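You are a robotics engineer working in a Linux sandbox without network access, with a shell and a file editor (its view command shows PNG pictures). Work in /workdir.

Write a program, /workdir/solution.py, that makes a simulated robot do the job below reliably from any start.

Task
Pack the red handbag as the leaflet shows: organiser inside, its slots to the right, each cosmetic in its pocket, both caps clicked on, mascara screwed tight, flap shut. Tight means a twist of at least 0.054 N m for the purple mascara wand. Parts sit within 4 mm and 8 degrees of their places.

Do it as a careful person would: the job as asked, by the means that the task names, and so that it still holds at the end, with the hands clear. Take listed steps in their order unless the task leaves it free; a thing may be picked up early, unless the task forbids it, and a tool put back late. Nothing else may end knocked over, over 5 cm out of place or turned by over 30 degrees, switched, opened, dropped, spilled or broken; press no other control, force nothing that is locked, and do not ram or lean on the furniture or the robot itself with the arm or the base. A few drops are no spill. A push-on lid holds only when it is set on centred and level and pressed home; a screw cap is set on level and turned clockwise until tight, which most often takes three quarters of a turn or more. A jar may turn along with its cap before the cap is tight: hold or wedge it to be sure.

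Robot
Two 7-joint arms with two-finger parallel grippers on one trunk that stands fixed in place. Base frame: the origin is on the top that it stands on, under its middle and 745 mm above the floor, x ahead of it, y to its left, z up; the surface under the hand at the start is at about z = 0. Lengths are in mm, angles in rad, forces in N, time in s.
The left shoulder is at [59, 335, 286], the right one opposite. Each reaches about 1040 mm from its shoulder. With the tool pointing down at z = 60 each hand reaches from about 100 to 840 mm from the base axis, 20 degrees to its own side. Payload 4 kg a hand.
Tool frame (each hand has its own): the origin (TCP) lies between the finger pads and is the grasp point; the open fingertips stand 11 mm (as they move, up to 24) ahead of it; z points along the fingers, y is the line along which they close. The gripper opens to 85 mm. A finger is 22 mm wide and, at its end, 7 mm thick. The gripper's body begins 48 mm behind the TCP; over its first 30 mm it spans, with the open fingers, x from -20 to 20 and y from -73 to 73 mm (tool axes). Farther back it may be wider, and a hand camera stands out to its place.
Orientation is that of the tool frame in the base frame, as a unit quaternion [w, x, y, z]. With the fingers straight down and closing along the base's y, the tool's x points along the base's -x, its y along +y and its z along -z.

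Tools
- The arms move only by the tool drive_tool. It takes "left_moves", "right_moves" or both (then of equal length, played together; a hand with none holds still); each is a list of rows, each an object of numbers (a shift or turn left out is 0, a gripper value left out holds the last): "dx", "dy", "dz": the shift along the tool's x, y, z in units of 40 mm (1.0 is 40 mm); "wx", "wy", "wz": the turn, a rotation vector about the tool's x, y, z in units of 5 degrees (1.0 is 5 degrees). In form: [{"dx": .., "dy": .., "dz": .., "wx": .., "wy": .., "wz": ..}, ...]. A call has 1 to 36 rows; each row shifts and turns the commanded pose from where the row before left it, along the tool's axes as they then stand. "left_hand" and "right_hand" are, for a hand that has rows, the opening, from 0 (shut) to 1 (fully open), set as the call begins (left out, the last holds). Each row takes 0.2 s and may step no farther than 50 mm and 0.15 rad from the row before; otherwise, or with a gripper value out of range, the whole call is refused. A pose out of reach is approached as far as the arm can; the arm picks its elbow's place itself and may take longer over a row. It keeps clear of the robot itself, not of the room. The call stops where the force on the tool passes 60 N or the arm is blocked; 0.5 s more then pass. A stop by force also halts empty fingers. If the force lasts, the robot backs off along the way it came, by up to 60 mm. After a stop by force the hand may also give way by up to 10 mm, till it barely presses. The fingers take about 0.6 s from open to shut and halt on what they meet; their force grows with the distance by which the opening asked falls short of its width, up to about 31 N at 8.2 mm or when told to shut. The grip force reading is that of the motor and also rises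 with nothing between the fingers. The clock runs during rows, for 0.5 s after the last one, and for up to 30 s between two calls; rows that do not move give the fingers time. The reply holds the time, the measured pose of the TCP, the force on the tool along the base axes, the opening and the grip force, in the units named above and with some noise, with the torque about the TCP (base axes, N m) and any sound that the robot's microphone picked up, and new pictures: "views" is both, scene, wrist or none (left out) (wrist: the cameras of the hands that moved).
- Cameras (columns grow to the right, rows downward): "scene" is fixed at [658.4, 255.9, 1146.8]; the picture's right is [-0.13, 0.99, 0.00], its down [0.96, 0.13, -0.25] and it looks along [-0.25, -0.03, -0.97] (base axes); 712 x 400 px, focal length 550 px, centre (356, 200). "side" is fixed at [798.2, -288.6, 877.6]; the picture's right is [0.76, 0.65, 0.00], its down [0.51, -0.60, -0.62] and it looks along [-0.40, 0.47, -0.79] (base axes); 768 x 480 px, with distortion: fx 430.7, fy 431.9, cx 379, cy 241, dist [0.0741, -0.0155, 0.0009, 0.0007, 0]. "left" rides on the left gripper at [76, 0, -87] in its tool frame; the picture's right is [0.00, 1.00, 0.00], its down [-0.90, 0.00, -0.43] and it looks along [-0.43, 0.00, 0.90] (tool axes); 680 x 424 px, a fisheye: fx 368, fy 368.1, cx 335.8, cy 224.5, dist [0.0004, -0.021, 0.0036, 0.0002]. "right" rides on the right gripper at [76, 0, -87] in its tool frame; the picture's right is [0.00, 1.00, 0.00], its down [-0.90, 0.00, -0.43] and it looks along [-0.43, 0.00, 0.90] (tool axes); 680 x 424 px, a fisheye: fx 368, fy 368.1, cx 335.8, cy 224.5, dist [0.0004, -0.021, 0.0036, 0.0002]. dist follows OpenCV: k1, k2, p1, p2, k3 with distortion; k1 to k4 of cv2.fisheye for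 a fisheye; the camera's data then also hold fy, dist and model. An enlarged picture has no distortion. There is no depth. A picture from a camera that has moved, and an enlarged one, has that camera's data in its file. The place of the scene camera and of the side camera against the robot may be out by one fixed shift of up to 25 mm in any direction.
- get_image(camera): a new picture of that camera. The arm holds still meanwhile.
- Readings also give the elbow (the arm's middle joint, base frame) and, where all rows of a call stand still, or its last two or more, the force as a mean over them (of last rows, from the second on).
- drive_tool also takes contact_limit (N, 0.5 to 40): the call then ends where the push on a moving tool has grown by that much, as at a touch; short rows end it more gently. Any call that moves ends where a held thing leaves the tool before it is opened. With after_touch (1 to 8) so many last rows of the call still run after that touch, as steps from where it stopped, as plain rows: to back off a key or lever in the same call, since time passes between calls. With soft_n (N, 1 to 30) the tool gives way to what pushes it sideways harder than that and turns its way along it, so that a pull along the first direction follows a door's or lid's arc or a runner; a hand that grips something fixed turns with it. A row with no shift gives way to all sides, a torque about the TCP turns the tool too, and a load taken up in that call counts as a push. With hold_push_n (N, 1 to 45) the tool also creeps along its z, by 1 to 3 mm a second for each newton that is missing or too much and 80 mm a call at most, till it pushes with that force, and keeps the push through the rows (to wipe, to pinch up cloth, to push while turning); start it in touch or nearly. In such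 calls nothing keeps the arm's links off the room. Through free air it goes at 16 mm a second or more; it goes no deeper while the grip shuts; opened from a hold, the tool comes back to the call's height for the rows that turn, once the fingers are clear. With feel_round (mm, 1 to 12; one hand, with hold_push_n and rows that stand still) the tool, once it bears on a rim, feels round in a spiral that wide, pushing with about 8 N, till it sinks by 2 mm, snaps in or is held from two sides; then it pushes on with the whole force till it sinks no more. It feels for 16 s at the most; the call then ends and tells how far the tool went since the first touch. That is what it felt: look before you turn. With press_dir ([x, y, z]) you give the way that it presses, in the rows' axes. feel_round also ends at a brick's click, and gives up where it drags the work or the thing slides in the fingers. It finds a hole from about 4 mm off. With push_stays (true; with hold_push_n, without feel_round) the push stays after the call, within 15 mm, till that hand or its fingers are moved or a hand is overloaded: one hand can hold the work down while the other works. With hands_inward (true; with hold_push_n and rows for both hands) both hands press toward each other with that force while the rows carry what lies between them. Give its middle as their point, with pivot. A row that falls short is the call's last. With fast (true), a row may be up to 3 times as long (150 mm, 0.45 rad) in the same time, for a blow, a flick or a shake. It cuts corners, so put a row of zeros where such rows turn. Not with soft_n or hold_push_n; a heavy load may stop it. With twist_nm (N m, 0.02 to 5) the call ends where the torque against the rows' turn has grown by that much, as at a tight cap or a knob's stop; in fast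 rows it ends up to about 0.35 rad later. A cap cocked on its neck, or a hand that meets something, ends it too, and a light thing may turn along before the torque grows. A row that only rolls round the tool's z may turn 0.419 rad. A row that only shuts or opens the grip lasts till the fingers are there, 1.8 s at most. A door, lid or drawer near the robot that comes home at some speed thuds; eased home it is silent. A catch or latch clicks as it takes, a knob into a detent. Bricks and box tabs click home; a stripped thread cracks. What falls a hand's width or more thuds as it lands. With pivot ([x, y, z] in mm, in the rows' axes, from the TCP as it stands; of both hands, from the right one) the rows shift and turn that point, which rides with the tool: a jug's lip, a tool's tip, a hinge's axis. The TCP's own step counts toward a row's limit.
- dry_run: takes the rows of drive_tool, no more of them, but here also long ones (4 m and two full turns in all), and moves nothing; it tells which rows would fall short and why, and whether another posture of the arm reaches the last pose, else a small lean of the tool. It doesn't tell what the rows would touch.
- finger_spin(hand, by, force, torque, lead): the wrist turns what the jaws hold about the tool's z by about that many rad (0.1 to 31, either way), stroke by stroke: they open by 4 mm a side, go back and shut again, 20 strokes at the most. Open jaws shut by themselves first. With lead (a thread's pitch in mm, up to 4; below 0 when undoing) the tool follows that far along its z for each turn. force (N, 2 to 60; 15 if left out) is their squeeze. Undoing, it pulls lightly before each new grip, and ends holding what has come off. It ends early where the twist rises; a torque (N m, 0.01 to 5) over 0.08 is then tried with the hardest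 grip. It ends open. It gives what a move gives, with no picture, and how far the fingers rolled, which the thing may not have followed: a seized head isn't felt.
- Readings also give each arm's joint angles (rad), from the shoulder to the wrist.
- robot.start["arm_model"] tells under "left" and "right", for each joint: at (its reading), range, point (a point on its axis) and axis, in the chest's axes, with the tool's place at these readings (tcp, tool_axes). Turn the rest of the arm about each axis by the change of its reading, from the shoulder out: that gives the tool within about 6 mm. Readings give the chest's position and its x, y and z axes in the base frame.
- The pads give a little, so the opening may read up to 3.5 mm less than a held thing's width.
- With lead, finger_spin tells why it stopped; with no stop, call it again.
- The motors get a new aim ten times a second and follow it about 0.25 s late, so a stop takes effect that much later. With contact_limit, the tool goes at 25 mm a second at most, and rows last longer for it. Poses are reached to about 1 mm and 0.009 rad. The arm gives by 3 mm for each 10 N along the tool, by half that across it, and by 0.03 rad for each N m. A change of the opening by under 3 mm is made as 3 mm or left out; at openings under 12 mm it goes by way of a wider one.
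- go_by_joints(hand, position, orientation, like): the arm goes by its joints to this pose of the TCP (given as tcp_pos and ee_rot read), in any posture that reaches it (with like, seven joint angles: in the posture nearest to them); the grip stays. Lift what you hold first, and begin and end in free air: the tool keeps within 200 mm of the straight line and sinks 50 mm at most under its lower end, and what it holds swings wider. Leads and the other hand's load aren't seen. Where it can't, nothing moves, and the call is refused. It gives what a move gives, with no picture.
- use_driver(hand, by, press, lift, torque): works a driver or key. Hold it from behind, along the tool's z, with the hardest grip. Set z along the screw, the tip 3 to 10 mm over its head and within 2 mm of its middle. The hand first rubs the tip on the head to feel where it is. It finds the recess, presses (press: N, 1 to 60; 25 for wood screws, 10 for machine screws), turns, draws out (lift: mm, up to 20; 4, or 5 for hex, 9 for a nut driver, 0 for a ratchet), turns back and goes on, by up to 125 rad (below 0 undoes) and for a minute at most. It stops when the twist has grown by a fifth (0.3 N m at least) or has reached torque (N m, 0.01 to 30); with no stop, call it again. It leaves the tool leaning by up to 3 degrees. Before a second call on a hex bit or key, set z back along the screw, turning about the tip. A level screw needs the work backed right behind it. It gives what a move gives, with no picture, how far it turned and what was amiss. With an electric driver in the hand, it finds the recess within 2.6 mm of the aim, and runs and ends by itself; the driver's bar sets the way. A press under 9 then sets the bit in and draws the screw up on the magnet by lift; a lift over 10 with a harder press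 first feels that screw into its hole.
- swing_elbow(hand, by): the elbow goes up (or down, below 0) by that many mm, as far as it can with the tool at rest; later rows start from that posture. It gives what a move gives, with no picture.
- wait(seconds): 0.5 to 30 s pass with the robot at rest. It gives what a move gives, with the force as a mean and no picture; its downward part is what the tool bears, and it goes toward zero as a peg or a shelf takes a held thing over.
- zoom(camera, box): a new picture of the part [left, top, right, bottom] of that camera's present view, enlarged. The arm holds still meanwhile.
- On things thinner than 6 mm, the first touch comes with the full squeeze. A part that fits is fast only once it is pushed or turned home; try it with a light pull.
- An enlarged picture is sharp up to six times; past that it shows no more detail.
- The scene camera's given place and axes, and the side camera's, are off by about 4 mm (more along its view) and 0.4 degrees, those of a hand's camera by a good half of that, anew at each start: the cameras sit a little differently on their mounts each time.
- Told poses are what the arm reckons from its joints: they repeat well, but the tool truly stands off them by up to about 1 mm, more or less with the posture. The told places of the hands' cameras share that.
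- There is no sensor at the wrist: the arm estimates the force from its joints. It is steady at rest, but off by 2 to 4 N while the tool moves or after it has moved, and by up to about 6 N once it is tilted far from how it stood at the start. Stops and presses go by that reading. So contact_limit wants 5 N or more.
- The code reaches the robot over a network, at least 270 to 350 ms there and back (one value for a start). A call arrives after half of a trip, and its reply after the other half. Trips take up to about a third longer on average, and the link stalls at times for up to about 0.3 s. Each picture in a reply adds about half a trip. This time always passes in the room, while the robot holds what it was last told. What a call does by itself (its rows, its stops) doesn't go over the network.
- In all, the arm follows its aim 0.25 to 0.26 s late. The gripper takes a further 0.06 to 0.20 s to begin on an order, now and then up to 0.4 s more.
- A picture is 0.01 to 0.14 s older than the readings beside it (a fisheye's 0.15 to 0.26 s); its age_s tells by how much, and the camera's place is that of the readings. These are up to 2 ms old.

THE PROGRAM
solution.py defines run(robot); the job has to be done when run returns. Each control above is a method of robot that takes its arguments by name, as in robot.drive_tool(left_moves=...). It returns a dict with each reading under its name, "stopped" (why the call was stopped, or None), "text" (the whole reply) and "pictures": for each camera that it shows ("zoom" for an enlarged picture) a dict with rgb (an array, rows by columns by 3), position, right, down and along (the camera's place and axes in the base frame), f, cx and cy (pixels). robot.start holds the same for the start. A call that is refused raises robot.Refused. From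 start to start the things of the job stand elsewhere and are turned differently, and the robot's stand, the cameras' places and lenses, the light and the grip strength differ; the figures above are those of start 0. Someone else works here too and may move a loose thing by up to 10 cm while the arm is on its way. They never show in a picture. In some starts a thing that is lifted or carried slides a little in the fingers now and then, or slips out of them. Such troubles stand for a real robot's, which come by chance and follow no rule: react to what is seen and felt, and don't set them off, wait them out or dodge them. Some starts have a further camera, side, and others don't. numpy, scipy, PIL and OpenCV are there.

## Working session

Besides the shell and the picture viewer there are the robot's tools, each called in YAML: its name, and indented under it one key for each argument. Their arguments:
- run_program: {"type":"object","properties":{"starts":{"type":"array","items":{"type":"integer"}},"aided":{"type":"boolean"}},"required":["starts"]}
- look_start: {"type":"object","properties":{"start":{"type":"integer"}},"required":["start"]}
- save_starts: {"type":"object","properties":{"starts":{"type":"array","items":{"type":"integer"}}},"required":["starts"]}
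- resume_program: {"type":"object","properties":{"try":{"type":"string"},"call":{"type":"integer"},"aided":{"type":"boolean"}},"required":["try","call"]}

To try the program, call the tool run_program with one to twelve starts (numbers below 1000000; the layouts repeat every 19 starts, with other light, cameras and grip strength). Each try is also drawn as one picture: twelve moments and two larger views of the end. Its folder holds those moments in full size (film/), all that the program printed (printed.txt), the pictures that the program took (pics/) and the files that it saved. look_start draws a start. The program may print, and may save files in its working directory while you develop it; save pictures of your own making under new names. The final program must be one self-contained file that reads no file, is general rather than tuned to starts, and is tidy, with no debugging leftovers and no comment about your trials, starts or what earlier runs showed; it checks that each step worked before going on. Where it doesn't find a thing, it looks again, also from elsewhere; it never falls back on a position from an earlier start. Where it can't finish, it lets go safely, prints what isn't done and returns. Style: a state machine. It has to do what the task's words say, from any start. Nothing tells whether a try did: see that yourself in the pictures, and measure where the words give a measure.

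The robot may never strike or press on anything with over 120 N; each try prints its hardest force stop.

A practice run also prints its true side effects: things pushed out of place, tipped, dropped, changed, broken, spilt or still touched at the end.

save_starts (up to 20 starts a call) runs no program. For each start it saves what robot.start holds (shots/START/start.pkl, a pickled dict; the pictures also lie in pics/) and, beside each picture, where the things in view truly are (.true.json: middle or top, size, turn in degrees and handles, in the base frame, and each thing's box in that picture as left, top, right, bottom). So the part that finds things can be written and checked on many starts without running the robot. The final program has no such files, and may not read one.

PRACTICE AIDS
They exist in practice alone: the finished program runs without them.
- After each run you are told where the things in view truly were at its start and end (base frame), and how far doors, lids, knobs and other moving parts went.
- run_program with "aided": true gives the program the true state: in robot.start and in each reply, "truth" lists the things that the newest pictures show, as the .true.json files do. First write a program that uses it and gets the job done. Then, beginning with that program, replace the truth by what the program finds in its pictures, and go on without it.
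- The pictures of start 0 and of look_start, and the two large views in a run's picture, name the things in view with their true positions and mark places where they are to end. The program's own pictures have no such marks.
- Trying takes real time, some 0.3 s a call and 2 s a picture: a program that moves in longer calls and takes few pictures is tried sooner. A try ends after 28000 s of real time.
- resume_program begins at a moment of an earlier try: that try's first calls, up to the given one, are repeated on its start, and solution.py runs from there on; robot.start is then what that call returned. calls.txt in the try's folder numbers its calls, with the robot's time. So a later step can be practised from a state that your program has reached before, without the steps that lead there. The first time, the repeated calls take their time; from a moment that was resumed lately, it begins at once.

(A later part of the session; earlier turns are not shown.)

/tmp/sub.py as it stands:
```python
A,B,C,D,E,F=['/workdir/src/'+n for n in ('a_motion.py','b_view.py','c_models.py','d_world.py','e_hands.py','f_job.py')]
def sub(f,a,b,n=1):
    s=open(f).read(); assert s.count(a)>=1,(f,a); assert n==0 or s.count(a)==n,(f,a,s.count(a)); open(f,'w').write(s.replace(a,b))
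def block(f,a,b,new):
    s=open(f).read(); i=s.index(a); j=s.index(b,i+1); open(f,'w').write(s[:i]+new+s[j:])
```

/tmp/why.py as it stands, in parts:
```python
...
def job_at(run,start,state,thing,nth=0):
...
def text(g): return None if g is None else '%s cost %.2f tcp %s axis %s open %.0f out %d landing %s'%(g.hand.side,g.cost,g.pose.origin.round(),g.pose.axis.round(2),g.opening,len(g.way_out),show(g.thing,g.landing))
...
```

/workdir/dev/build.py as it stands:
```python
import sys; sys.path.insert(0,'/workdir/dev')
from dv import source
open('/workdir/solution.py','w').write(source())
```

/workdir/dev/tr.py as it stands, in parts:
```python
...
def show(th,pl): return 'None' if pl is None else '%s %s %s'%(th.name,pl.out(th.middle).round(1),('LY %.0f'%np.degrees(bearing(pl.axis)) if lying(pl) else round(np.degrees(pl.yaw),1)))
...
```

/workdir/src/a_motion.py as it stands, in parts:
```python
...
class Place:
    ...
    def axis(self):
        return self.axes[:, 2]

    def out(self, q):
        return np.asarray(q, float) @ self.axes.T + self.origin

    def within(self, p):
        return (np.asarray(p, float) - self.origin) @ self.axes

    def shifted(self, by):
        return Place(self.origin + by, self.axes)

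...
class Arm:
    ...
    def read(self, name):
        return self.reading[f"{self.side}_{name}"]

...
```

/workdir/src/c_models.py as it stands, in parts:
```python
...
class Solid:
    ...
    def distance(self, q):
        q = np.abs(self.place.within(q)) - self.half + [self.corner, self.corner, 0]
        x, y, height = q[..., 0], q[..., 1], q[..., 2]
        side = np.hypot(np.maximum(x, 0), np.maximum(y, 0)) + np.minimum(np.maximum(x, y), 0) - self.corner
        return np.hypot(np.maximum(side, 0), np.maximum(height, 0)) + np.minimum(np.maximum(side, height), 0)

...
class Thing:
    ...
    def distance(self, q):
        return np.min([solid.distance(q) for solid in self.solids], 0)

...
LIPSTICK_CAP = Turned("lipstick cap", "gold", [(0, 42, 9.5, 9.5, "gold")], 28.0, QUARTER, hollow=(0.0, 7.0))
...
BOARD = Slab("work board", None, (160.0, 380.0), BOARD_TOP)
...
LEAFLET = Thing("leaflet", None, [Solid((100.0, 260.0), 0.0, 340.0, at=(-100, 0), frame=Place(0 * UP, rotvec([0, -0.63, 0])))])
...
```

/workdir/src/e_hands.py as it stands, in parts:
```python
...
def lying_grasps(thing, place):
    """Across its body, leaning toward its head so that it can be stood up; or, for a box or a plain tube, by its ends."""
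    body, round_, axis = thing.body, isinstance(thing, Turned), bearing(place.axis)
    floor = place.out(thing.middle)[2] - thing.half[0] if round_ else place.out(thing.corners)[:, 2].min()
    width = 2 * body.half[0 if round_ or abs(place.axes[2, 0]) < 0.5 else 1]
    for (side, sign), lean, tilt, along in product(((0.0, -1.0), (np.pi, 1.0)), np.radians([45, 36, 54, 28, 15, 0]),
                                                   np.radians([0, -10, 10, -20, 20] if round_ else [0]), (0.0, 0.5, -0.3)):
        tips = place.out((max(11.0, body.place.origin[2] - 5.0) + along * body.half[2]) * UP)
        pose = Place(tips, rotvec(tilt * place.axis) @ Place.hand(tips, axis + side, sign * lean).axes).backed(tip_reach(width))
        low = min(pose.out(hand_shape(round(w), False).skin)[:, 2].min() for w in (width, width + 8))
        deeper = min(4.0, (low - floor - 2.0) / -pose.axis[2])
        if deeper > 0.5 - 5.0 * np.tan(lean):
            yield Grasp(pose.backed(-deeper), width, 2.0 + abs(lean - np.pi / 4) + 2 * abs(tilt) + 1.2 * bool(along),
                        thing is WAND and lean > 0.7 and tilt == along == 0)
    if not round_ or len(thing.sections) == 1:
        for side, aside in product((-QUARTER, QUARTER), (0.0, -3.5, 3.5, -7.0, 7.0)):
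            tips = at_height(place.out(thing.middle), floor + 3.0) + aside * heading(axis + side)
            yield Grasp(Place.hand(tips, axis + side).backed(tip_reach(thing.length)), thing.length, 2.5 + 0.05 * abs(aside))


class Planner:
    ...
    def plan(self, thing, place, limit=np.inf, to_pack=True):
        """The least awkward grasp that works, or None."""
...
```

```bash
cd /workdir && cat > /tmp/marg3.py <<'E'
exec(open('/tmp/why.py').read().split("if __name__")[0])
for run,s in ((60,154),(55,113)):
    J=job_at(run,s,'grasp','lipstick cap',0); th=LIPSTICK_CAP; pl0=J.places[th]; board=J.places[BOARD]; del J.places[LEAFLET]
    print(s,show(th,pl0),'board frame',board.within(pl0.out(th.middle)).round(1),'axis',(pl0.axis@board.axes).round(2),'gap',BOARD.distance(board.within(pl0.out(th.skin))).min().round(1))
    print('  ',text(J.planner.plan(th,pl0)))
    for dy in (4,2,0,-2,-4):
        row=[]
        for dx in (-6,-4,-3,-2,0,2,4):
            pl=J.places[th]=pl0.shifted(board.axes@[dx,dy,0]); g=J.planner.plan(th,pl); row.append(' - ' if g is None else '%.1f'%g.cost)
        print('   ',dy,*row)
E
python3 /tmp/marg3.py; grep -h -E "refit work board|plan lipstick cap|refit lipstick cap.*(9\.5|10\.) *\]" runs/05*_start{2,18,113,116,21,37,56}/log.txt runs/060_start154/log.txt 2>/dev/null | cut -c1-170 | head -50
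```

```text
154 lipstick cap [482.  -73.9   9.5] LY 178 board frame [ 121.4 -390.     9.5] axis [-1.    0.05 -0.  ] gap -0.5
   left cost 5.77 tcp [482. -81.  25.] axis [ 0.  0. -1.] open 50 out 1 landing lipstick cap [299.6  13.8  31.5] LY -141
    4  -   -   -   -   -   -   - 
    2 6.3 6.3 6.3 6.3 6.3 6.3 6.3
    0 5.8 5.8 5.8 5.8 5.8 5.8 5.8
    -2 5.5 5.5 5.5 5.5 5.5 5.5 5.5
    -4 5.3 5.3 5.3 5.3 5.3 5.3 5.3
113 lipstick cap [527.5 -51.7   9.5] LY 74 board frame [ 177.8 -342.3    9.5] axis [0.27 0.96 0.  ] gap 2.9
   left cost 5.77 tcp [534. -54.  25.] axis [ 0.  0. -1.] open 50 out 1 landing lipstick cap [289.6  -9.8  31.5] LY 31
    4  -   -   -  6.3 5.8 5.5 3.9
    2  -   -   -  6.3 5.8 5.5 3.9
    0  -   -   -  6.3 5.8 5.5 3.9
    -2  -   -   -  6.3 5.8 5.5 3.9
    -4  -   -   -  6.3 5.8 5.5 3.9
    refit work board [351.9 291.5  11. ] 0.0 share 0.44 moved [-0.7  2.5  0. ] TRUE [350.0, 290.0, 11.0] 90.0 t0 ov000 (0.1s)
    refit work board [350.3 290.6  11. ] 0.1 share 0.86 moved [-1.6 -0.9  0. ] TRUE [350.0, 290.0, 11.0] 90.0 t0 ov003 (0.1s)
    refit work board [352.1 291.   11. ] 0.1 share 0.48 moved [-0.1  1.6  0. ] TRUE [350.0, 290.0, 11.0] 90.0 t0 ov000 (0.1s)
    refit work board [349.8 289.9  11. ] 0.1 share 0.83 moved [-2.2 -1.   0. ] TRUE [350.0, 290.0, 11.0] 90.0 t0 ov003 (0.1s)
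    refit lipstick cap [527.5 -51.7   9.5] LY 74 share 0.74 moved [ 0.1 -1.   0. ] TRUE [528.0, -51.0, 10.0] -160.0 t90 ov075 (0.0s)
    plan lipstick cap left cost 5.77 direct False tcp [534. -54.  25.] psi -16 axis [ 0.  0. -1.] open 50 out 1 landing lipstick cap [289.6  -9.8  31.5] LY 31 (1.8s)
    refit lipstick cap [527.8 -51.3   9.5] LY 74 share 0.84 moved [0.3 0.4 0. ] TRUE [528.0, -51.0, 10.0] -160.0 t90 ov078 (0.0s)
    plan lipstick cap left cost 2.00 direct False tcp [300.  -3.  49.] psi -149 axis [-0.6  -0.37 -0.71] open 33 out 1 landing lipstick cap [269.6  -9.8  43. ] -122.8 (0.
    plan lipstick cap left cost 0.05 direct True tcp [270. -10.  74.] psi 57 axis [ 0.  0. -1.] open 33 out 1 landing None (0.3s)
    refit work board [355.4 312.5  11. ] 0.7 share 0.72 moved [-0.3 -1.2  0. ] TRUE [356.0, 314.0, 11.0] 91.0 t0 ov000 (0.1s)
    refit work board [355.9 314.8  11. ] 0.7 share 0.84 moved [0.5 2.3 0. ] TRUE [356.0, 314.0, 11.0] 91.0 t0 ov003 (0.1s)
    refit lipstick cap [481.7 -76.    9.5] LY -2 share 0.65 moved [ 0.6 -0.3  0. ] TRUE [481.0, -76.0, 10.0] -66.0 t90 ov057 (0.0s)
    plan lipstick cap left cost 5.39 direct False tcp [481. -83.  25.] psi -92 axis [ 0.  0. -1.] open 56 out 1 landing lipstick cap [299.5  14.5  31.5] LY -141 (4.6s)
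    refit lipstick cap [481.1 -75.9   9.5] LY 178 share 0.80 moved [-0.6 -0.   0. ] TRUE [481.0, -76.0, 10.0] -66.0 t90 ov060 (0.0s)
    plan lipstick cap left cost 2.30 direct False tcp [296.  11.  50.] psi -141 axis [ 0.37  0.29 -0.88] open 33 out 1 landing lipstick cap [258.5  94.   43. ] -179.4 (2.
    plan lipstick cap left cost 0.05 direct True tcp [259.  94.  74.] psi 61 axis [ 0.  0. -1.] open 33 out 1 landing None (0.1s)
    refit work board [356.  315.6  11. ] 0.8 share 0.50 moved [0.4 2.4 0. ] TRUE [356.0, 314.0, 11.0] 91.0 t0 ov000 (0.1s)
    refit work board [355.6 313.6  11. ] 0.7 share 0.69 moved [-0.4 -2.   0. ] TRUE [356.0, 314.0, 11.0] 91.0 t0 ov003 (0.1s)
    refit lipstick cap [482.  -73.9   9.5] LY -2 share 0.62 moved [-0.  0.  0.] TRUE [481.0, -76.0, 10.0] -66.0 t90 ov057 (0.0s)
    plan lipstick cap left cost 5.77 direct False tcp [482. -81.  25.] psi -92 axis [ 0.  0. -1.] open 50 out 1 landing lipstick cap [299.6  13.8  31.5] LY -141 (2.2s)
    refit lipstick cap [482.4 -73.6   9.5] LY 178 share 0.89 moved [0.4 0.2 0. ] TRUE [481.0, -76.0, 10.0] -66.0 t90 ov060 (0.0s)
    plan lipstick cap left cost 2.00 direct False tcp [290.   6.  49.] psi -141 axis [ 0.55  0.44 -0.71] open 33 out 1 landing lipstick cap [299.4  33.8  43. ] 120.7 (0.7
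    plan lipstick cap left cost 0.05 direct True tcp [299.  34.  74.] psi 61 axis [ 0.  0. -1.] open 33 out 1 landing None (0.4s)
```

```bash
cd /workdir && python3 - <<'E'
exec(open('/tmp/sub.py').read())
sub(E,"(0.0, -3.5, 3.5, -7.0, 7.0)","(0.0, -3.5, 3.5, -7.0, 7.0, -10.0, 10.0)")
sub(E,"2.5 + 0.05 * abs(aside))","2.5 + 0.009 * aside**2)")
E
python3 /tmp/marg3.py | cut -c1-120; cat > solution.py <<'E'
exec(open('/workdir/dev/hooks.py').read())
STOP=lambda job,name: LIPSTICK_CAP in job.packed
_lg=lying_grasps
def lying_grasps(thing,place):
    for g in _lg(thing,place):
        if thing is LIPSTICK_CAP and place.origin[2]<15 and not (g.width==thing.length and g.cost>3.3): continue
        yield g
run=dev_run
E
```

```text
154 lipstick cap [482.  -73.9   9.5] LY 178 board frame [ 121.4 -390.     9.5] axis [-1.    0.05 -0.  ] gap -0.5
   left cost 5.86 tcp [482. -81.  25.] axis [ 0.  0. -1.] open 50 out 1 landing lipstick cap [299.6  13.8  31.5] LY -141
    4 6.6 6.6 6.6 6.6 6.6 6.6 6.6
    2 6.2 6.2 6.2 6.2 6.2 6.2 6.2
    0 5.9 5.9 5.9 5.9 5.9 5.9 5.9
    -2 5.5 5.5 5.5 5.5 5.5 5.5 5.5
    -4 5.4 5.4 5.4 5.4 5.4 5.4 5.4
113 lipstick cap [527.5 -51.7   9.5] LY 74 board frame [ 177.8 -342.3    9.5] axis [0.27 0.96 0.  ] gap 2.9
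   left cost 5.86 tcp [534. -54.  25.] axis [ 0.  0. -1.] open 50 out 1 landing lipstick cap [289.6  -9.8  31.5] LY 31
    4  -  6.6 6.3 6.2 5.9 5.6 3.9
    2  -  6.6 6.3 6.2 5.9 5.6 3.9
    0  -  6.6 6.3 6.2 5.9 5.6 3.9
    -2  -  6.6 6.3 6.2 5.9 5.6 3.9
    -4  -  6.5 6.3 6.1 5.9 5.6 3.9
```

run_program:
  starts: [154,170,181,184]
  aided: true

```text
start 154: the program ran to its end; ended at 396 s after 209 calls; force stops 0; side effects: none; picture: runs/065_start154/film.png
truly, at the start (base frame, mm): red handbag middle [366.0, 314.0, 80.0], turned 91.0 degrees; beige organiser middle [264.0, 55.0, 72.0], turned 91.0 degrees; gold lipstick middle [385.0, -15.0, 46.0], turned 91.0 degrees; purple mascara middle [384.0, 55.0, 41.0], turned 91.0 degrees; teal perfume spray middle [383.0, 125.0, 50.0], turned 91.0 degrees; orange serum bottle middle [423.0, 515.0, 69.0], turned 91.0 degrees; pink highlighter carton middle [313.0, 534.0, 46.0], turned 91.0 degrees; black blusher compact middle [312.0, 614.0, 40.0], turned 91.0 degrees; gold lipstick cap middle [481.0, -76.0, 10.0], turned -66.0 degrees; purple mascara wand middle [464.0, 56.0, 70.0], turned 91.0 degrees; teal perfume cap middle [463.0, 126.0, 35.0], turned 91.0 degrees; steel wand stand middle [464.0, 56.0, 49.0], turned 91.0 degrees; red handbag flap middle [256.0, 313.0, 163.0], turned to 172.0 degrees (shut 0.0, open 172.0); white work board middle [356.0, 314.0, 11.0], turned 91.0 degrees
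truly, at the end (base frame, mm): red handbag middle [366.0, 314.0, 80.0], turned 91.0 degrees; beige organiser middle [366.0, 314.0, 78.0], turned 91.0 degrees; gold lipstick middle [368.0, 218.0, 71.0], turned 125.0 degrees; purple mascara middle [368.0, 250.0, 66.0], turned 103.0 degrees; teal perfume spray middle [367.0, 283.0, 75.0], turned 91.0 degrees; orange serum bottle middle [423.0, 515.0, 69.0], turned 91.0 degrees; pink highlighter carton middle [313.0, 534.0, 46.0], turned 91.0 degrees; black blusher compact middle [312.0, 614.0, 40.0], turned 91.0 degrees; gold lipstick cap middle [368.0, 218.0, 90.0], turned -100.0 degrees; purple mascara wand middle [464.0, 56.0, 70.0], turned 91.0 degrees; teal perfume cap middle [367.0, 283.0, 109.0], turned 91.0 degrees; red handbag flap middle [256.0, 313.0, 163.0], turned to 172.0 degrees (shut 0.0, open 172.0); white work board middle [356.0, 314.0, 11.0], turned 91.0 degrees; steel wand stand middle [464.0, 56.0, 49.0], turned 91.0 degrees
truly, parts that move: red handbag flap turns from 0 (shut) to 172 (open) degrees: 172 at the start, 172 to 172 on the way, 172 at the end

start 170: the program ran to its end; ended at 515 s after 249 calls; force stops 0; side effects: none; picture: runs/065_start170/film.png
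truly, at the start (base frame, mm): red handbag middle [360.0, 290.0, 80.0], turned 90.0 degrees; beige organiser middle [255.0, 32.0, 72.0], turned 90.0 degrees; gold lipstick middle [473.0, -105.0, 36.0], turned -103.0 degrees; purple mascara middle [375.0, 30.0, 41.0], turned 90.0 degrees; teal perfume spray middle [145.0, 258.0, 11.0], turned -88.0 degrees; orange serum bottle middle [420.0, 490.0, 69.0], turned 90.0 degrees; pink highlighter carton middle [310.0, 510.0, 46.0], turned 90.0 degrees; black blusher compact middle [310.0, 590.0, 40.0], turned 90.0 degrees; gold lipstick cap middle [528.0, -51.0, 10.0], turned -160.0 degrees; purple mascara wand middle [455.0, 30.0, 70.0], turned 90.0 degrees; teal perfume cap middle [455.0, 100.0, 35.0], turned 90.0 degrees; steel wand stand middle [455.0, 30.0, 49.0], turned 90.0 degrees; red handbag flap middle [250.0, 290.0, 163.0], turned to 172.0 degrees (shut 0.0, open 172.0); white work board middle [350.0, 290.0, 11.0], turned 90.0 degrees
truly, at the end (base frame, mm): red handbag middle [360.0, 290.0, 80.0], turned 90.0 degrees; beige organiser middle [361.0, 288.0, 78.0], turned 90.0 degrees; gold lipstick middle [361.0, 191.0, 71.0], turned -80.0 degrees; purple mascara middle [361.0, 224.0, 66.0], turned 129.0 degrees; teal perfume spray middle [361.0, 257.0, 75.0], turned -150.0 degrees; orange serum bottle middle [420.0, 490.0, 69.0], turned 90.0 degrees; pink highlighter carton middle [310.0, 510.0, 46.0], turned 90.0 degrees; black blusher compact middle [310.0, 590.0, 40.0], turned 90.0 degrees; gold lipstick cap middle [361.0, 191.0, 91.0], turned 32.0 degrees; purple mascara wand middle [455.0, 30.0, 70.0], turned 90.0 degrees; teal perfume cap middle [361.0, 257.0, 109.0], turned 90.0 degrees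; red handbag flap middle [250.0, 290.0, 163.0], turned to 172.0 degrees (shut 0.0, open 172.0); white work board middle [350.0, 290.0, 11.0], turned 90.0 degrees; steel wand stand middle [455.0, 30.0, 49.0], turned 90.0 degrees
truly, parts that move: red handbag flap turns from 0 (shut) to 172 (open) degrees: 172 at the start, 172 to 172 on the way, 172 at the end

start 181: the program ran to its end; ended at 424 s after 209 calls; force stops 0; side effects: none; picture: runs/065_start181/film.png
truly, at the start (base frame, mm): red handbag middle [437.0, 191.0, 80.0], turned 44.0 degrees; beige organiser middle [178.0, 87.0, 72.0], turned 44.0 degrees; gold lipstick middle [210.0, -49.0, 46.0], turned 44.0 degrees; purple mascara middle [260.0, -1.0, 41.0], turned 44.0 degrees; teal perfume spray middle [300.0, 313.0, 40.0], turned -170.0 degrees; orange serum bottle middle [622.0, 287.0, 69.0], turned 44.0 degrees; pink highlighter carton middle [560.0, 380.0, 46.0], turned 44.0 degrees; black blusher compact middle [617.0, 435.0, 40.0], turned 44.0 degrees; gold lipstick cap middle [265.0, -107.0, 31.0], turned 44.0 degrees; purple mascara wand middle [316.0, -58.0, 70.0], turned 44.0 degrees; teal perfume cap middle [366.0, -10.0, 35.0], turned 44.0 degrees; red handbag flap middle [360.0, 270.0, 163.0], turned to 172.0 degrees (shut 0.0, open 172.0); steel wand stand middle [316.0, -58.0, 49.0], turned 44.0 degrees; white work board middle [430.0, 198.0, 11.0], turned 44.0 degrees; handbag leaflet middle [289.0, 597.0, 133.0], turned 50.0 degrees
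truly, at the end (base frame, mm): red handbag middle [437.0, 191.0, 80.0], turned 44.0 degrees; beige organiser middle [436.0, 191.0, 78.0], turned 44.0 degrees; gold lipstick middle [368.0, 124.0, 71.0], turned 45.0 degrees; purple mascara middle [391.0, 146.0, 66.0], turned 45.0 degrees; teal perfume spray middle [413.0, 169.0, 75.0], turned 44.0 degrees; orange serum bottle middle [622.0, 287.0, 69.0], turned 44.0 degrees; pink highlighter carton middle [560.0, 380.0, 46.0], turned 44.0 degrees; black blusher compact middle [617.0, 435.0, 40.0], turned 44.0 degrees; gold lipstick cap middle [368.0, 124.0, 90.0], turned 44.0 degrees; purple mascara wand middle [316.0, -58.0, 70.0], turned 44.0 degrees; teal perfume cap middle [414.0, 169.0, 109.0], turned 44.0 degrees; red handbag flap middle [360.0, 270.0, 163.0], turned to 172.0 degrees (shut 0.0, open 172.0); white work board middle [430.0, 198.0, 11.0], turned 44.0 degrees; steel wand stand middle [316.0, -58.0, 49.0], turned 44.0 degrees
truly, parts that move: red handbag flap turns from 0 (shut) to 172 (open) degrees: 172 at the start, 172 to 172 on the way, 172 at the end

start 184: the program ran to its end; ended at 511 s after 255 calls; force stops 0; side effects: none; picture: runs/065_start184/film.png
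truly, at the start (base frame, mm): red handbag middle [360.0, 290.0, 80.0], turned 90.0 degrees; beige organiser middle [255.0, 32.0, 72.0], turned 90.0 degrees; gold lipstick middle [472.0, -101.0, 36.0], turned 47.0 degrees; purple mascara middle [375.0, 30.0, 41.0], turned 90.0 degrees; teal perfume spray middle [177.0, 55.0, 40.0], turned -115.0 degrees; orange serum bottle middle [420.0, 490.0, 69.0], turned 90.0 degrees; pink highlighter carton middle [310.0, 510.0, 46.0], turned 90.0 degrees; black blusher compact middle [310.0, 590.0, 40.0], turned 90.0 degrees; gold lipstick cap middle [525.0, -61.0, 9.0], turned 6.0 degrees; purple mascara wand middle [455.0, 30.0, 70.0], turned 90.0 degrees; teal perfume cap middle [455.0, 100.0, 35.0], turned 90.0 degrees; steel wand stand middle [455.0, 30.0, 49.0], turned 90.0 degrees; red handbag flap middle [250.0, 290.0, 163.0], turned to 172.0 degrees (shut 0.0, open 172.0); white work board middle [350.0, 290.0, 11.0], turned 90.0 degrees
truly, at the end (base frame, mm): red handbag middle [360.0, 290.0, 80.0], turned 90.0 degrees; beige organiser middle [360.0, 291.0, 78.0], turned 90.0 degrees; gold lipstick middle [361.0, 195.0, 71.0], turned 79.0 degrees; purple mascara middle [361.0, 227.0, 66.0], turned 130.0 degrees; teal perfume spray middle [361.0, 260.0, 75.0], turned -117.0 degrees; orange serum bottle middle [420.0, 490.0, 69.0], turned 90.0 degrees; pink highlighter carton middle [310.0, 510.0, 46.0], turned 90.0 degrees; black blusher compact middle [310.0, 590.0, 40.0], turned 90.0 degrees; gold lipstick cap middle [361.0, 195.0, 90.0], turned -131.0 degrees; purple mascara wand middle [455.0, 30.0, 70.0], turned 90.0 degrees; teal perfume cap middle [361.0, 260.0, 108.0], turned 78.0 degrees; red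 handbag flap middle [250.0, 290.0, 163.0], turned to 172.0 degrees (shut 0.0, open 172.0); white work board middle [350.0, 290.0, 11.0], turned 90.0 degrees; steel wand stand middle [455.0, 30.0, 49.0], turned 90.0 degrees
truly, parts that move: red handbag flap turns from 0 (shut) to 172 (open) degrees: 172 at the start, 172 to 172 on the way, 172 at the end
grasp: the perfume cap is not between the fingers
```

```bash
cd /workdir && cp old/sol_062.py solution.py; for s in 154 170 181 184; do echo == $s; grep -E "plan (perfume |lipstick cap)|TROUBLE|NEAR|BEHIND|SLID|hold lipstick cap" runs/065_start$s/log.txt | grep -v "perfume cap" | cut -c1-175; done; cat dev/sol_chaos.py; grep -h "TROUBLE" -B12 runs/065_start184/log.txt | cut -c1-200
```

```text
== 154
    plan perfume left cost 0.00 direct True tcp [383. 125.  78.] psi -89 axis [ 0.  0. -1.] open 37 out 1 landing None (0.1s)
    NEAR flap 8
    NEAR flap 1
    NEAR flap 12
    NEAR flap 4
    NEAR flap 10
    NEAR flap 6
    NEAR flap 11
    plan lipstick cap left cost 5.96 direct False tcp [482. -84.  25.] psi -92 axis [ 0.  0. -1.] open 56 out 1 landing lipstick cap [299.3  13.6  31.5] LY -142 (1.6s)
    hold lipstick cap shift [ 0.4 -0.1  0.1] turn [-0.   0.1  0. ] share 0.68 agree 0.82  true-old(tool) [ 2.2  0.7 -0.2] tilt 90 ov069 (0.2s)
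    plan lipstick cap left cost 2.00 direct False tcp [290.   6.  49.] psi -142 axis [ 0.55  0.44 -0.71] open 33 out 1 landing lipstick cap [299.   33.6  43. ] 120.7 (0.6s)
    hold lipstick cap shift [ 0.3 -0.6  0.1] turn [0.1 0.2 0. ] share 0.62 agree 0.78 SLID true-old(tool) [ 0.5  1.8 -2.7] tilt 0 ov071 (0.2s)
    plan lipstick cap left cost 0.05 direct True tcp [299.  34.  74.] psi 61 axis [ 0.  0. -1.] open 33 out 1 landing None (0.4s)
    hold lipstick cap shift [-0.   0.3  0.1] turn [-0.  -0.2  0. ] share 0.55 agree 0.48  true-old(tool) [-1.1  1.5  0. ] tilt 0 ov073 (0.2s)
    hold lipstick cap shift [-0.3 -0.1  0. ] turn [ 0.  -0.1 -0. ] share 0.57 agree 0.44  true-old(tool) [-1.3  1.7 -0.1] tilt 0 ov075 (0.2s)
    NEAR flap 4
== 170
    NEAR robot -34
    plan perfume right cost 4.45 direct False tcp [154. 251.  32.] psi -178 axis [ 0.25  0.34 -0.91] open 37 out 1 landing perfume [269.3 -11.3  62. ] -140.2 (0.4s)
    NEAR robot -5
    plan perfume left cost 0.00 direct True tcp [269. -11.  90.] psi -90 axis [ 0.  0. -1.] open 37 out 1 landing None (0.1s)
    NEAR flap 8
    NEAR flap 1
    NEAR flap 11
    NEAR flap 4
    NEAR flap 9
    NEAR flap 5
    NEAR flap 11
    plan lipstick cap left cost 5.96 direct False tcp [537. -55.  25.] psi -16 axis [ 0.  0. -1.] open 56 out 1 landing lipstick cap [289.3 -11.3  31.5] LY 33 (0.8s)
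    hold lipstick cap shift [-0.2 -0.3  0. ] turn [-0.   0.   0.1] share 0.88 agree 0.82  true-old(tool) [-0.6 -0.1 -0.4] tilt 90 ov065 (0.1s)
    plan lipstick cap left cost 2.00 direct False tcp [299.  -5.  49.] psi -147 axis [-0.59 -0.39 -0.71] open 33 out 1 landing lipstick cap [269.3 -11.3  43. ] -120.2 (0.8s)
    hold lipstick cap shift [-0.4 -1.1 -0. ] turn [0. 0. 0.] share 0.66 agree 0.67  true-old(tool) [ 0.1 -1.  -1.1] tilt 0 ov067 (0.1s)
    plan lipstick cap left cost 0.08 direct True tcp [269. -11.  74.] psi 45 axis [ 0.  0. -1.] open 33 out 1 landing None (0.5s)
    hold lipstick cap shift [0.2 0.1 0.1] turn [-0.  -0.2  0. ] share 0.64 agree 0.40  true-old(tool) [-0.1  1.1  0.3] tilt 1 ov069 (0.2s)
    hold lipstick cap shift [-0.3 -0.5  0. ] turn [ 0.1 -0.1 -0. ] share 0.69 agree 0.39  true-old(tool) [-0.   1.  -0.3] tilt 0 ov071 (0.2s)
    NEAR flap 4
== 181
    plan perfume left cost 2.71 direct False tcp [301. 324.  65.] psi 89 axis [-0.01 -0.45 -0.89] open 37 out 1 landing perfume [218.   99.6  62. ] -145.7 (0.9s)
    NEAR flap 3
    plan perfume left cost 0.00 direct True tcp [218. 100.  90.] psi -136 axis [ 0.  0. -1.] open 37 out 1 landing None (0.1s)
    NEAR flap 7
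    NEAR flap -1
    NEAR flap 10
    NEAR flap 3
    NEAR flap 9
    NEAR flap 4
    NEAR flap 12
    plan lipstick cap left cost 0.00 direct True tcp [ 269. -110.   62.] psi 44 axis [ 0.  0. -1.] open 33 out 1 landing None (0.1s)
    hold lipstick cap shift [-0.2  0.3  0. ] turn [-0.  -0.1 -0. ] share 0.91 agree 0.41  true-old(tool) [ 0.5 -0.  -0.9] tilt 0 ov071 (0.2s)
    hold lipstick cap shift [ 0.3 -0.   0. ] turn [ 0.   0.1 -0. ] share 0.95 agree 0.42  true-old(tool) [ 0.6 -1.2 -1. ] tilt 0 ov073 (0.2s)
    NEAR flap 3
== 184
    BEHIND 133
    plan perfume left cost 0.00 direct True tcp [178.  55.  68.] psi -90 axis [ 0.  0. -1.] open 37 out 1 landing None (0.2s)
    NEAR flap 7
    NEAR flap 0
    NEAR flap 11
    NEAR flap 3
    NEAR flap 10
    NEAR flap 5
    plan lipstick cap left cost 5.90 direct False tcp [536. -60.  25.] psi 6 axis [ 0.  0. -1.] open 56 out 1 landing lipstick cap [291.7 -10.3  31.5] LY -144 (2.6s)
    hold lipstick cap shift [-0.9 -0.1  0. ] turn [-0.1 -0.   0.1] share 0.89 agree 0.87  true-old(tool) [-0.8  0.1 -0.3] tilt 90 ov069 (0.1s)
    plan lipstick cap left cost 2.00 direct False tcp [282. -17.  49.] psi -144 axis [ 0.57  0.41 -0.71] open 33 out 1 landing lipstick cap [291.8   9.7  43. ] 120.0 (0.6s)
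    BEHIND 127
    hold lipstick cap shift [-0.1 -0.8  1.1] turn [-0.1  0.  -0.1] share 0.72 agree 0.76  true-old(tool) [ 0.   0.3 -0.5] tilt 1 ov071 (0.2s)
    plan lipstick cap left cost 0.05 direct True tcp [292.  10.  74.] psi 60 axis [ 0.  0. -1.] open 33 out 1 landing None (0.3s)
    hold lipstick cap shift [-0.1  1.1  0. ] turn [-0.1 -0.1  0. ] share 0.76 agree 0.43  true-old(tool) [ 0.5  1.  -0.4] tilt 0 ov073 (0.2s)
    hold lipstick cap shift [ 0.1 -0.4 -0. ] turn [ 0.1  0.  -0. ] share 0.91 agree 0.42  true-old(tool) [ 0.4 -0.3 -1. ] tilt 1 ov075 (0.2s)
    NEAR flap 3
exec(open('/workdir/dev/hooks.py').read())
_ins=Job.insert
DONE=set(); RNG=[None]
def insert(self):
    th,h=self.thing,self.hand
    if RNG[0] is None: RNG[0]=np.random.default_rng(int(abs(self.robot.start['pictures']['scene']['position'][0])*1000)+SEED)
    r=RNG[0]
    if th not in DONE and r.uniform()<ODDS.get(th,0.55):
        DONE.add(th)
        share=r.uniform(*SHARES); p=h.pose.origin; q=self.seat(th).origin
        goal=Place(at_height(p+(q-p)*share+r.normal(0,12,3),p[2]),h.pose.axes)
        if share<0.5 and self.world.in_bag(goal.origin): goal=h.pose
        if th is not ORGANISER: goal=Place(goal.origin-[0,0,30*(share<.25)],rotvec(heading(r.uniform(0,7))*0.3)@goal.axes)
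        h.move(goal); h.thing=None; h.grip(h.width+25.); self.robot.wait(seconds=1.0)
        log('CHAOS dropped',th.name,'share %.2f'%share); print('CHAOS',th.name)
        raise Trouble(f"the {th.name} slipped")
    DONE.add(th)
    return _ins(self)
Job.insert=insert
SEED,SHARES,ODDS=5,(0.0,0.6),{WAND:.3,MASCARA:0.3,ORGANISER:0.15,LIPSTICK_CAP:0.2,PERFUME:.5,PERFUME_CAP:.3,LIPSTICK:.3,COMPACT:.3,CARTON:.3,SERUM:.4}
run=dev_run
    borne_out lipstick 0.59 (0.0s)
== CHOOSE lipstick call 128 t 275.8
== GRASP perfume cap call 128 t 275.8
    plan perfume cap left cost 0.00 direct True tcp [457.  99.  56.] psi -90 axis [ 0.  0. -1.] open 37 out 1 landing None (0.1s)
 #129 drive l 25 {'left_hand': 0.44} [457.0, 99.5, 187.2] F [-0.7, 0.6, 1.6] op 37.2 E [223, 229, 661]   t 282.7
 #130 drive l 3  [456.7, 97.9, 125.3] F [0.4, -0.2, 0.2] op 37.2 E [248, 209, 642]   t 284.2
 #131 shot 29 left 
    refit perfume cap [456.   99.8  35. ] -0.1 share 0.87 moved [-0.9  0.4  0. ] TRUE [455.0, 100.0, 35.0] 90.0 t0 ov055 (0.0s)
 #132 drive l 9 {'contact_limit': 15.0} [456.2, 101.0, 85.8] F [-0.4, -0.6, 0.9] op 37.2 E [269, 200, 627]   t 287.4
 #133 drive l 9 {'contact_limit': 6.0} [455.9, 99.8, 55.7] F [0.2, 0.7, 1.0] op 37.2 E [285, 190, 613]   t 290.1
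 #134 drive l 1 {'left_hand': 0.0} [456.3, 100.0, 55.8] F [0.9, 1.2, 0.9] op 0.0 E [284, 190, 613]   t 291.6
 #135 drive l 1 {'left_hand': 0.39} [456.3, 100.0, 55.7] F [0.7, 1.1, 0.7] op 32.8 E [284, 189, 613]   t 293.0
!! TROUBLE the perfume cap is not between the fingers
```

```bash
cd /workdir && python3 dev/build.py && python3 -m py_compile solution.py && diff old/sol_062.py solution.py; awk 'length>130{print FILENAME": "FNR": "length}' solution.py
```

```text
656,657c656,657
< # The room that is left to the leaflet, which leans on its stand behind the board; in the board's frame.
< LEAFLET = Thing("leaflet", None, [Solid((25.0, 250.0), 0.0, 67.0 * k, at=(-165.0 - 50.0 * k, 350.0)) for k in (1, 2, 3, 4)])
---
> # The room that is left to the leaflet, which leans back on its stand; the origin is the middle of its front edge.
> LEAFLET = Thing("leaflet", None, [Solid((100.0, 260.0), 0.0, 340.0, at=(-100, 0), frame=Place(0 * UP, rotvec([0, -0.63, 0])))])
753a754,767
> def leaflet_foot(view, about):
>     """The place of the leaflet, told from the lowest row of the red drawings behind this place; or None."""
>     points = view.on_level(np.argwhere(view.coloured("red"))[:, ::-1], 30.0)
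>     points = points[(about.within(points)[:, 0] < 0.0) & (np.abs(about.within(points)[:, 1]) < 450.0)]
>     if len(points) < 1000:
>         return None
>     frames = [Place.level(at_height(points.mean(0), 0.0), about.yaw + turn) for turn in np.radians(np.arange(-30, 31))]
>     fronts = [np.percentile(frame.within(points)[:, 0], 99.5) for frame in frames]
>     frame = frames[np.argmin(fronts)]
>     x, y, _ = frame.within(points).T
>     ends = np.percentile(y[x > min(fronts) - 70.0], [1, 99])
>     return frame @ Place([min(fronts) + 42.0, ends.mean(), 0.0]) if np.ptp(ends) > 250.0 else None
> 
> 
1258c1272
<             for lean in np.radians([0, -9, 9, -18, 18, -30, 30, -45, 45]):
---
>             for lean in np.radians([0, -9, 9, -18, 18, -27, 27, -36, 36, -45, 45]):
1279c1293
<         for side, aside in product((-QUARTER, QUARTER), (0.0, -3.5, 3.5, -7.0, 7.0)):
---
>         for side, aside in product((-QUARTER, QUARTER), (0.0, -3.5, 3.5, -7.0, 7.0, -10.0, 10.0)):
1281c1295
<             yield Grasp(Place.hand(tips, axis + side).backed(tip_reach(thing.length)), thing.length, 2.5 + 0.05 * abs(aside))
---
>             yield Grasp(Place.hand(tips, axis + side).backed(tip_reach(thing.length)), thing.length, 2.5 + 0.009 * aside**2)
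1561a1576,1584
>     def sight_leaflet(self):
>         """Keep clear of the leaflet or, if it can't be made out, of all that is behind that end of the board."""
>         board = self.places[BOARD]
>         behind = self.places[LEAFLET] = board @ Place([-BOARD.half[0] - 20.0, 300.0, 0.0])
>         views = self.overlook(behind.out([-20.0, -20.0, 0.0]), board.yaw)
>         for view in views:
>             self.places[LEAFLET] = leaflet_foot(view, behind) or behind
>         return views
> 
1644c1667,1668
<         self.places.update({thing: board @ Place(rest) for thing, rest in RESTS.items()} | {LEAFLET: board})
---
>         self.places.update({thing: board @ Place(rest) for thing, rest in RESTS.items()})
>         self.views += self.sight_leaflet()
```

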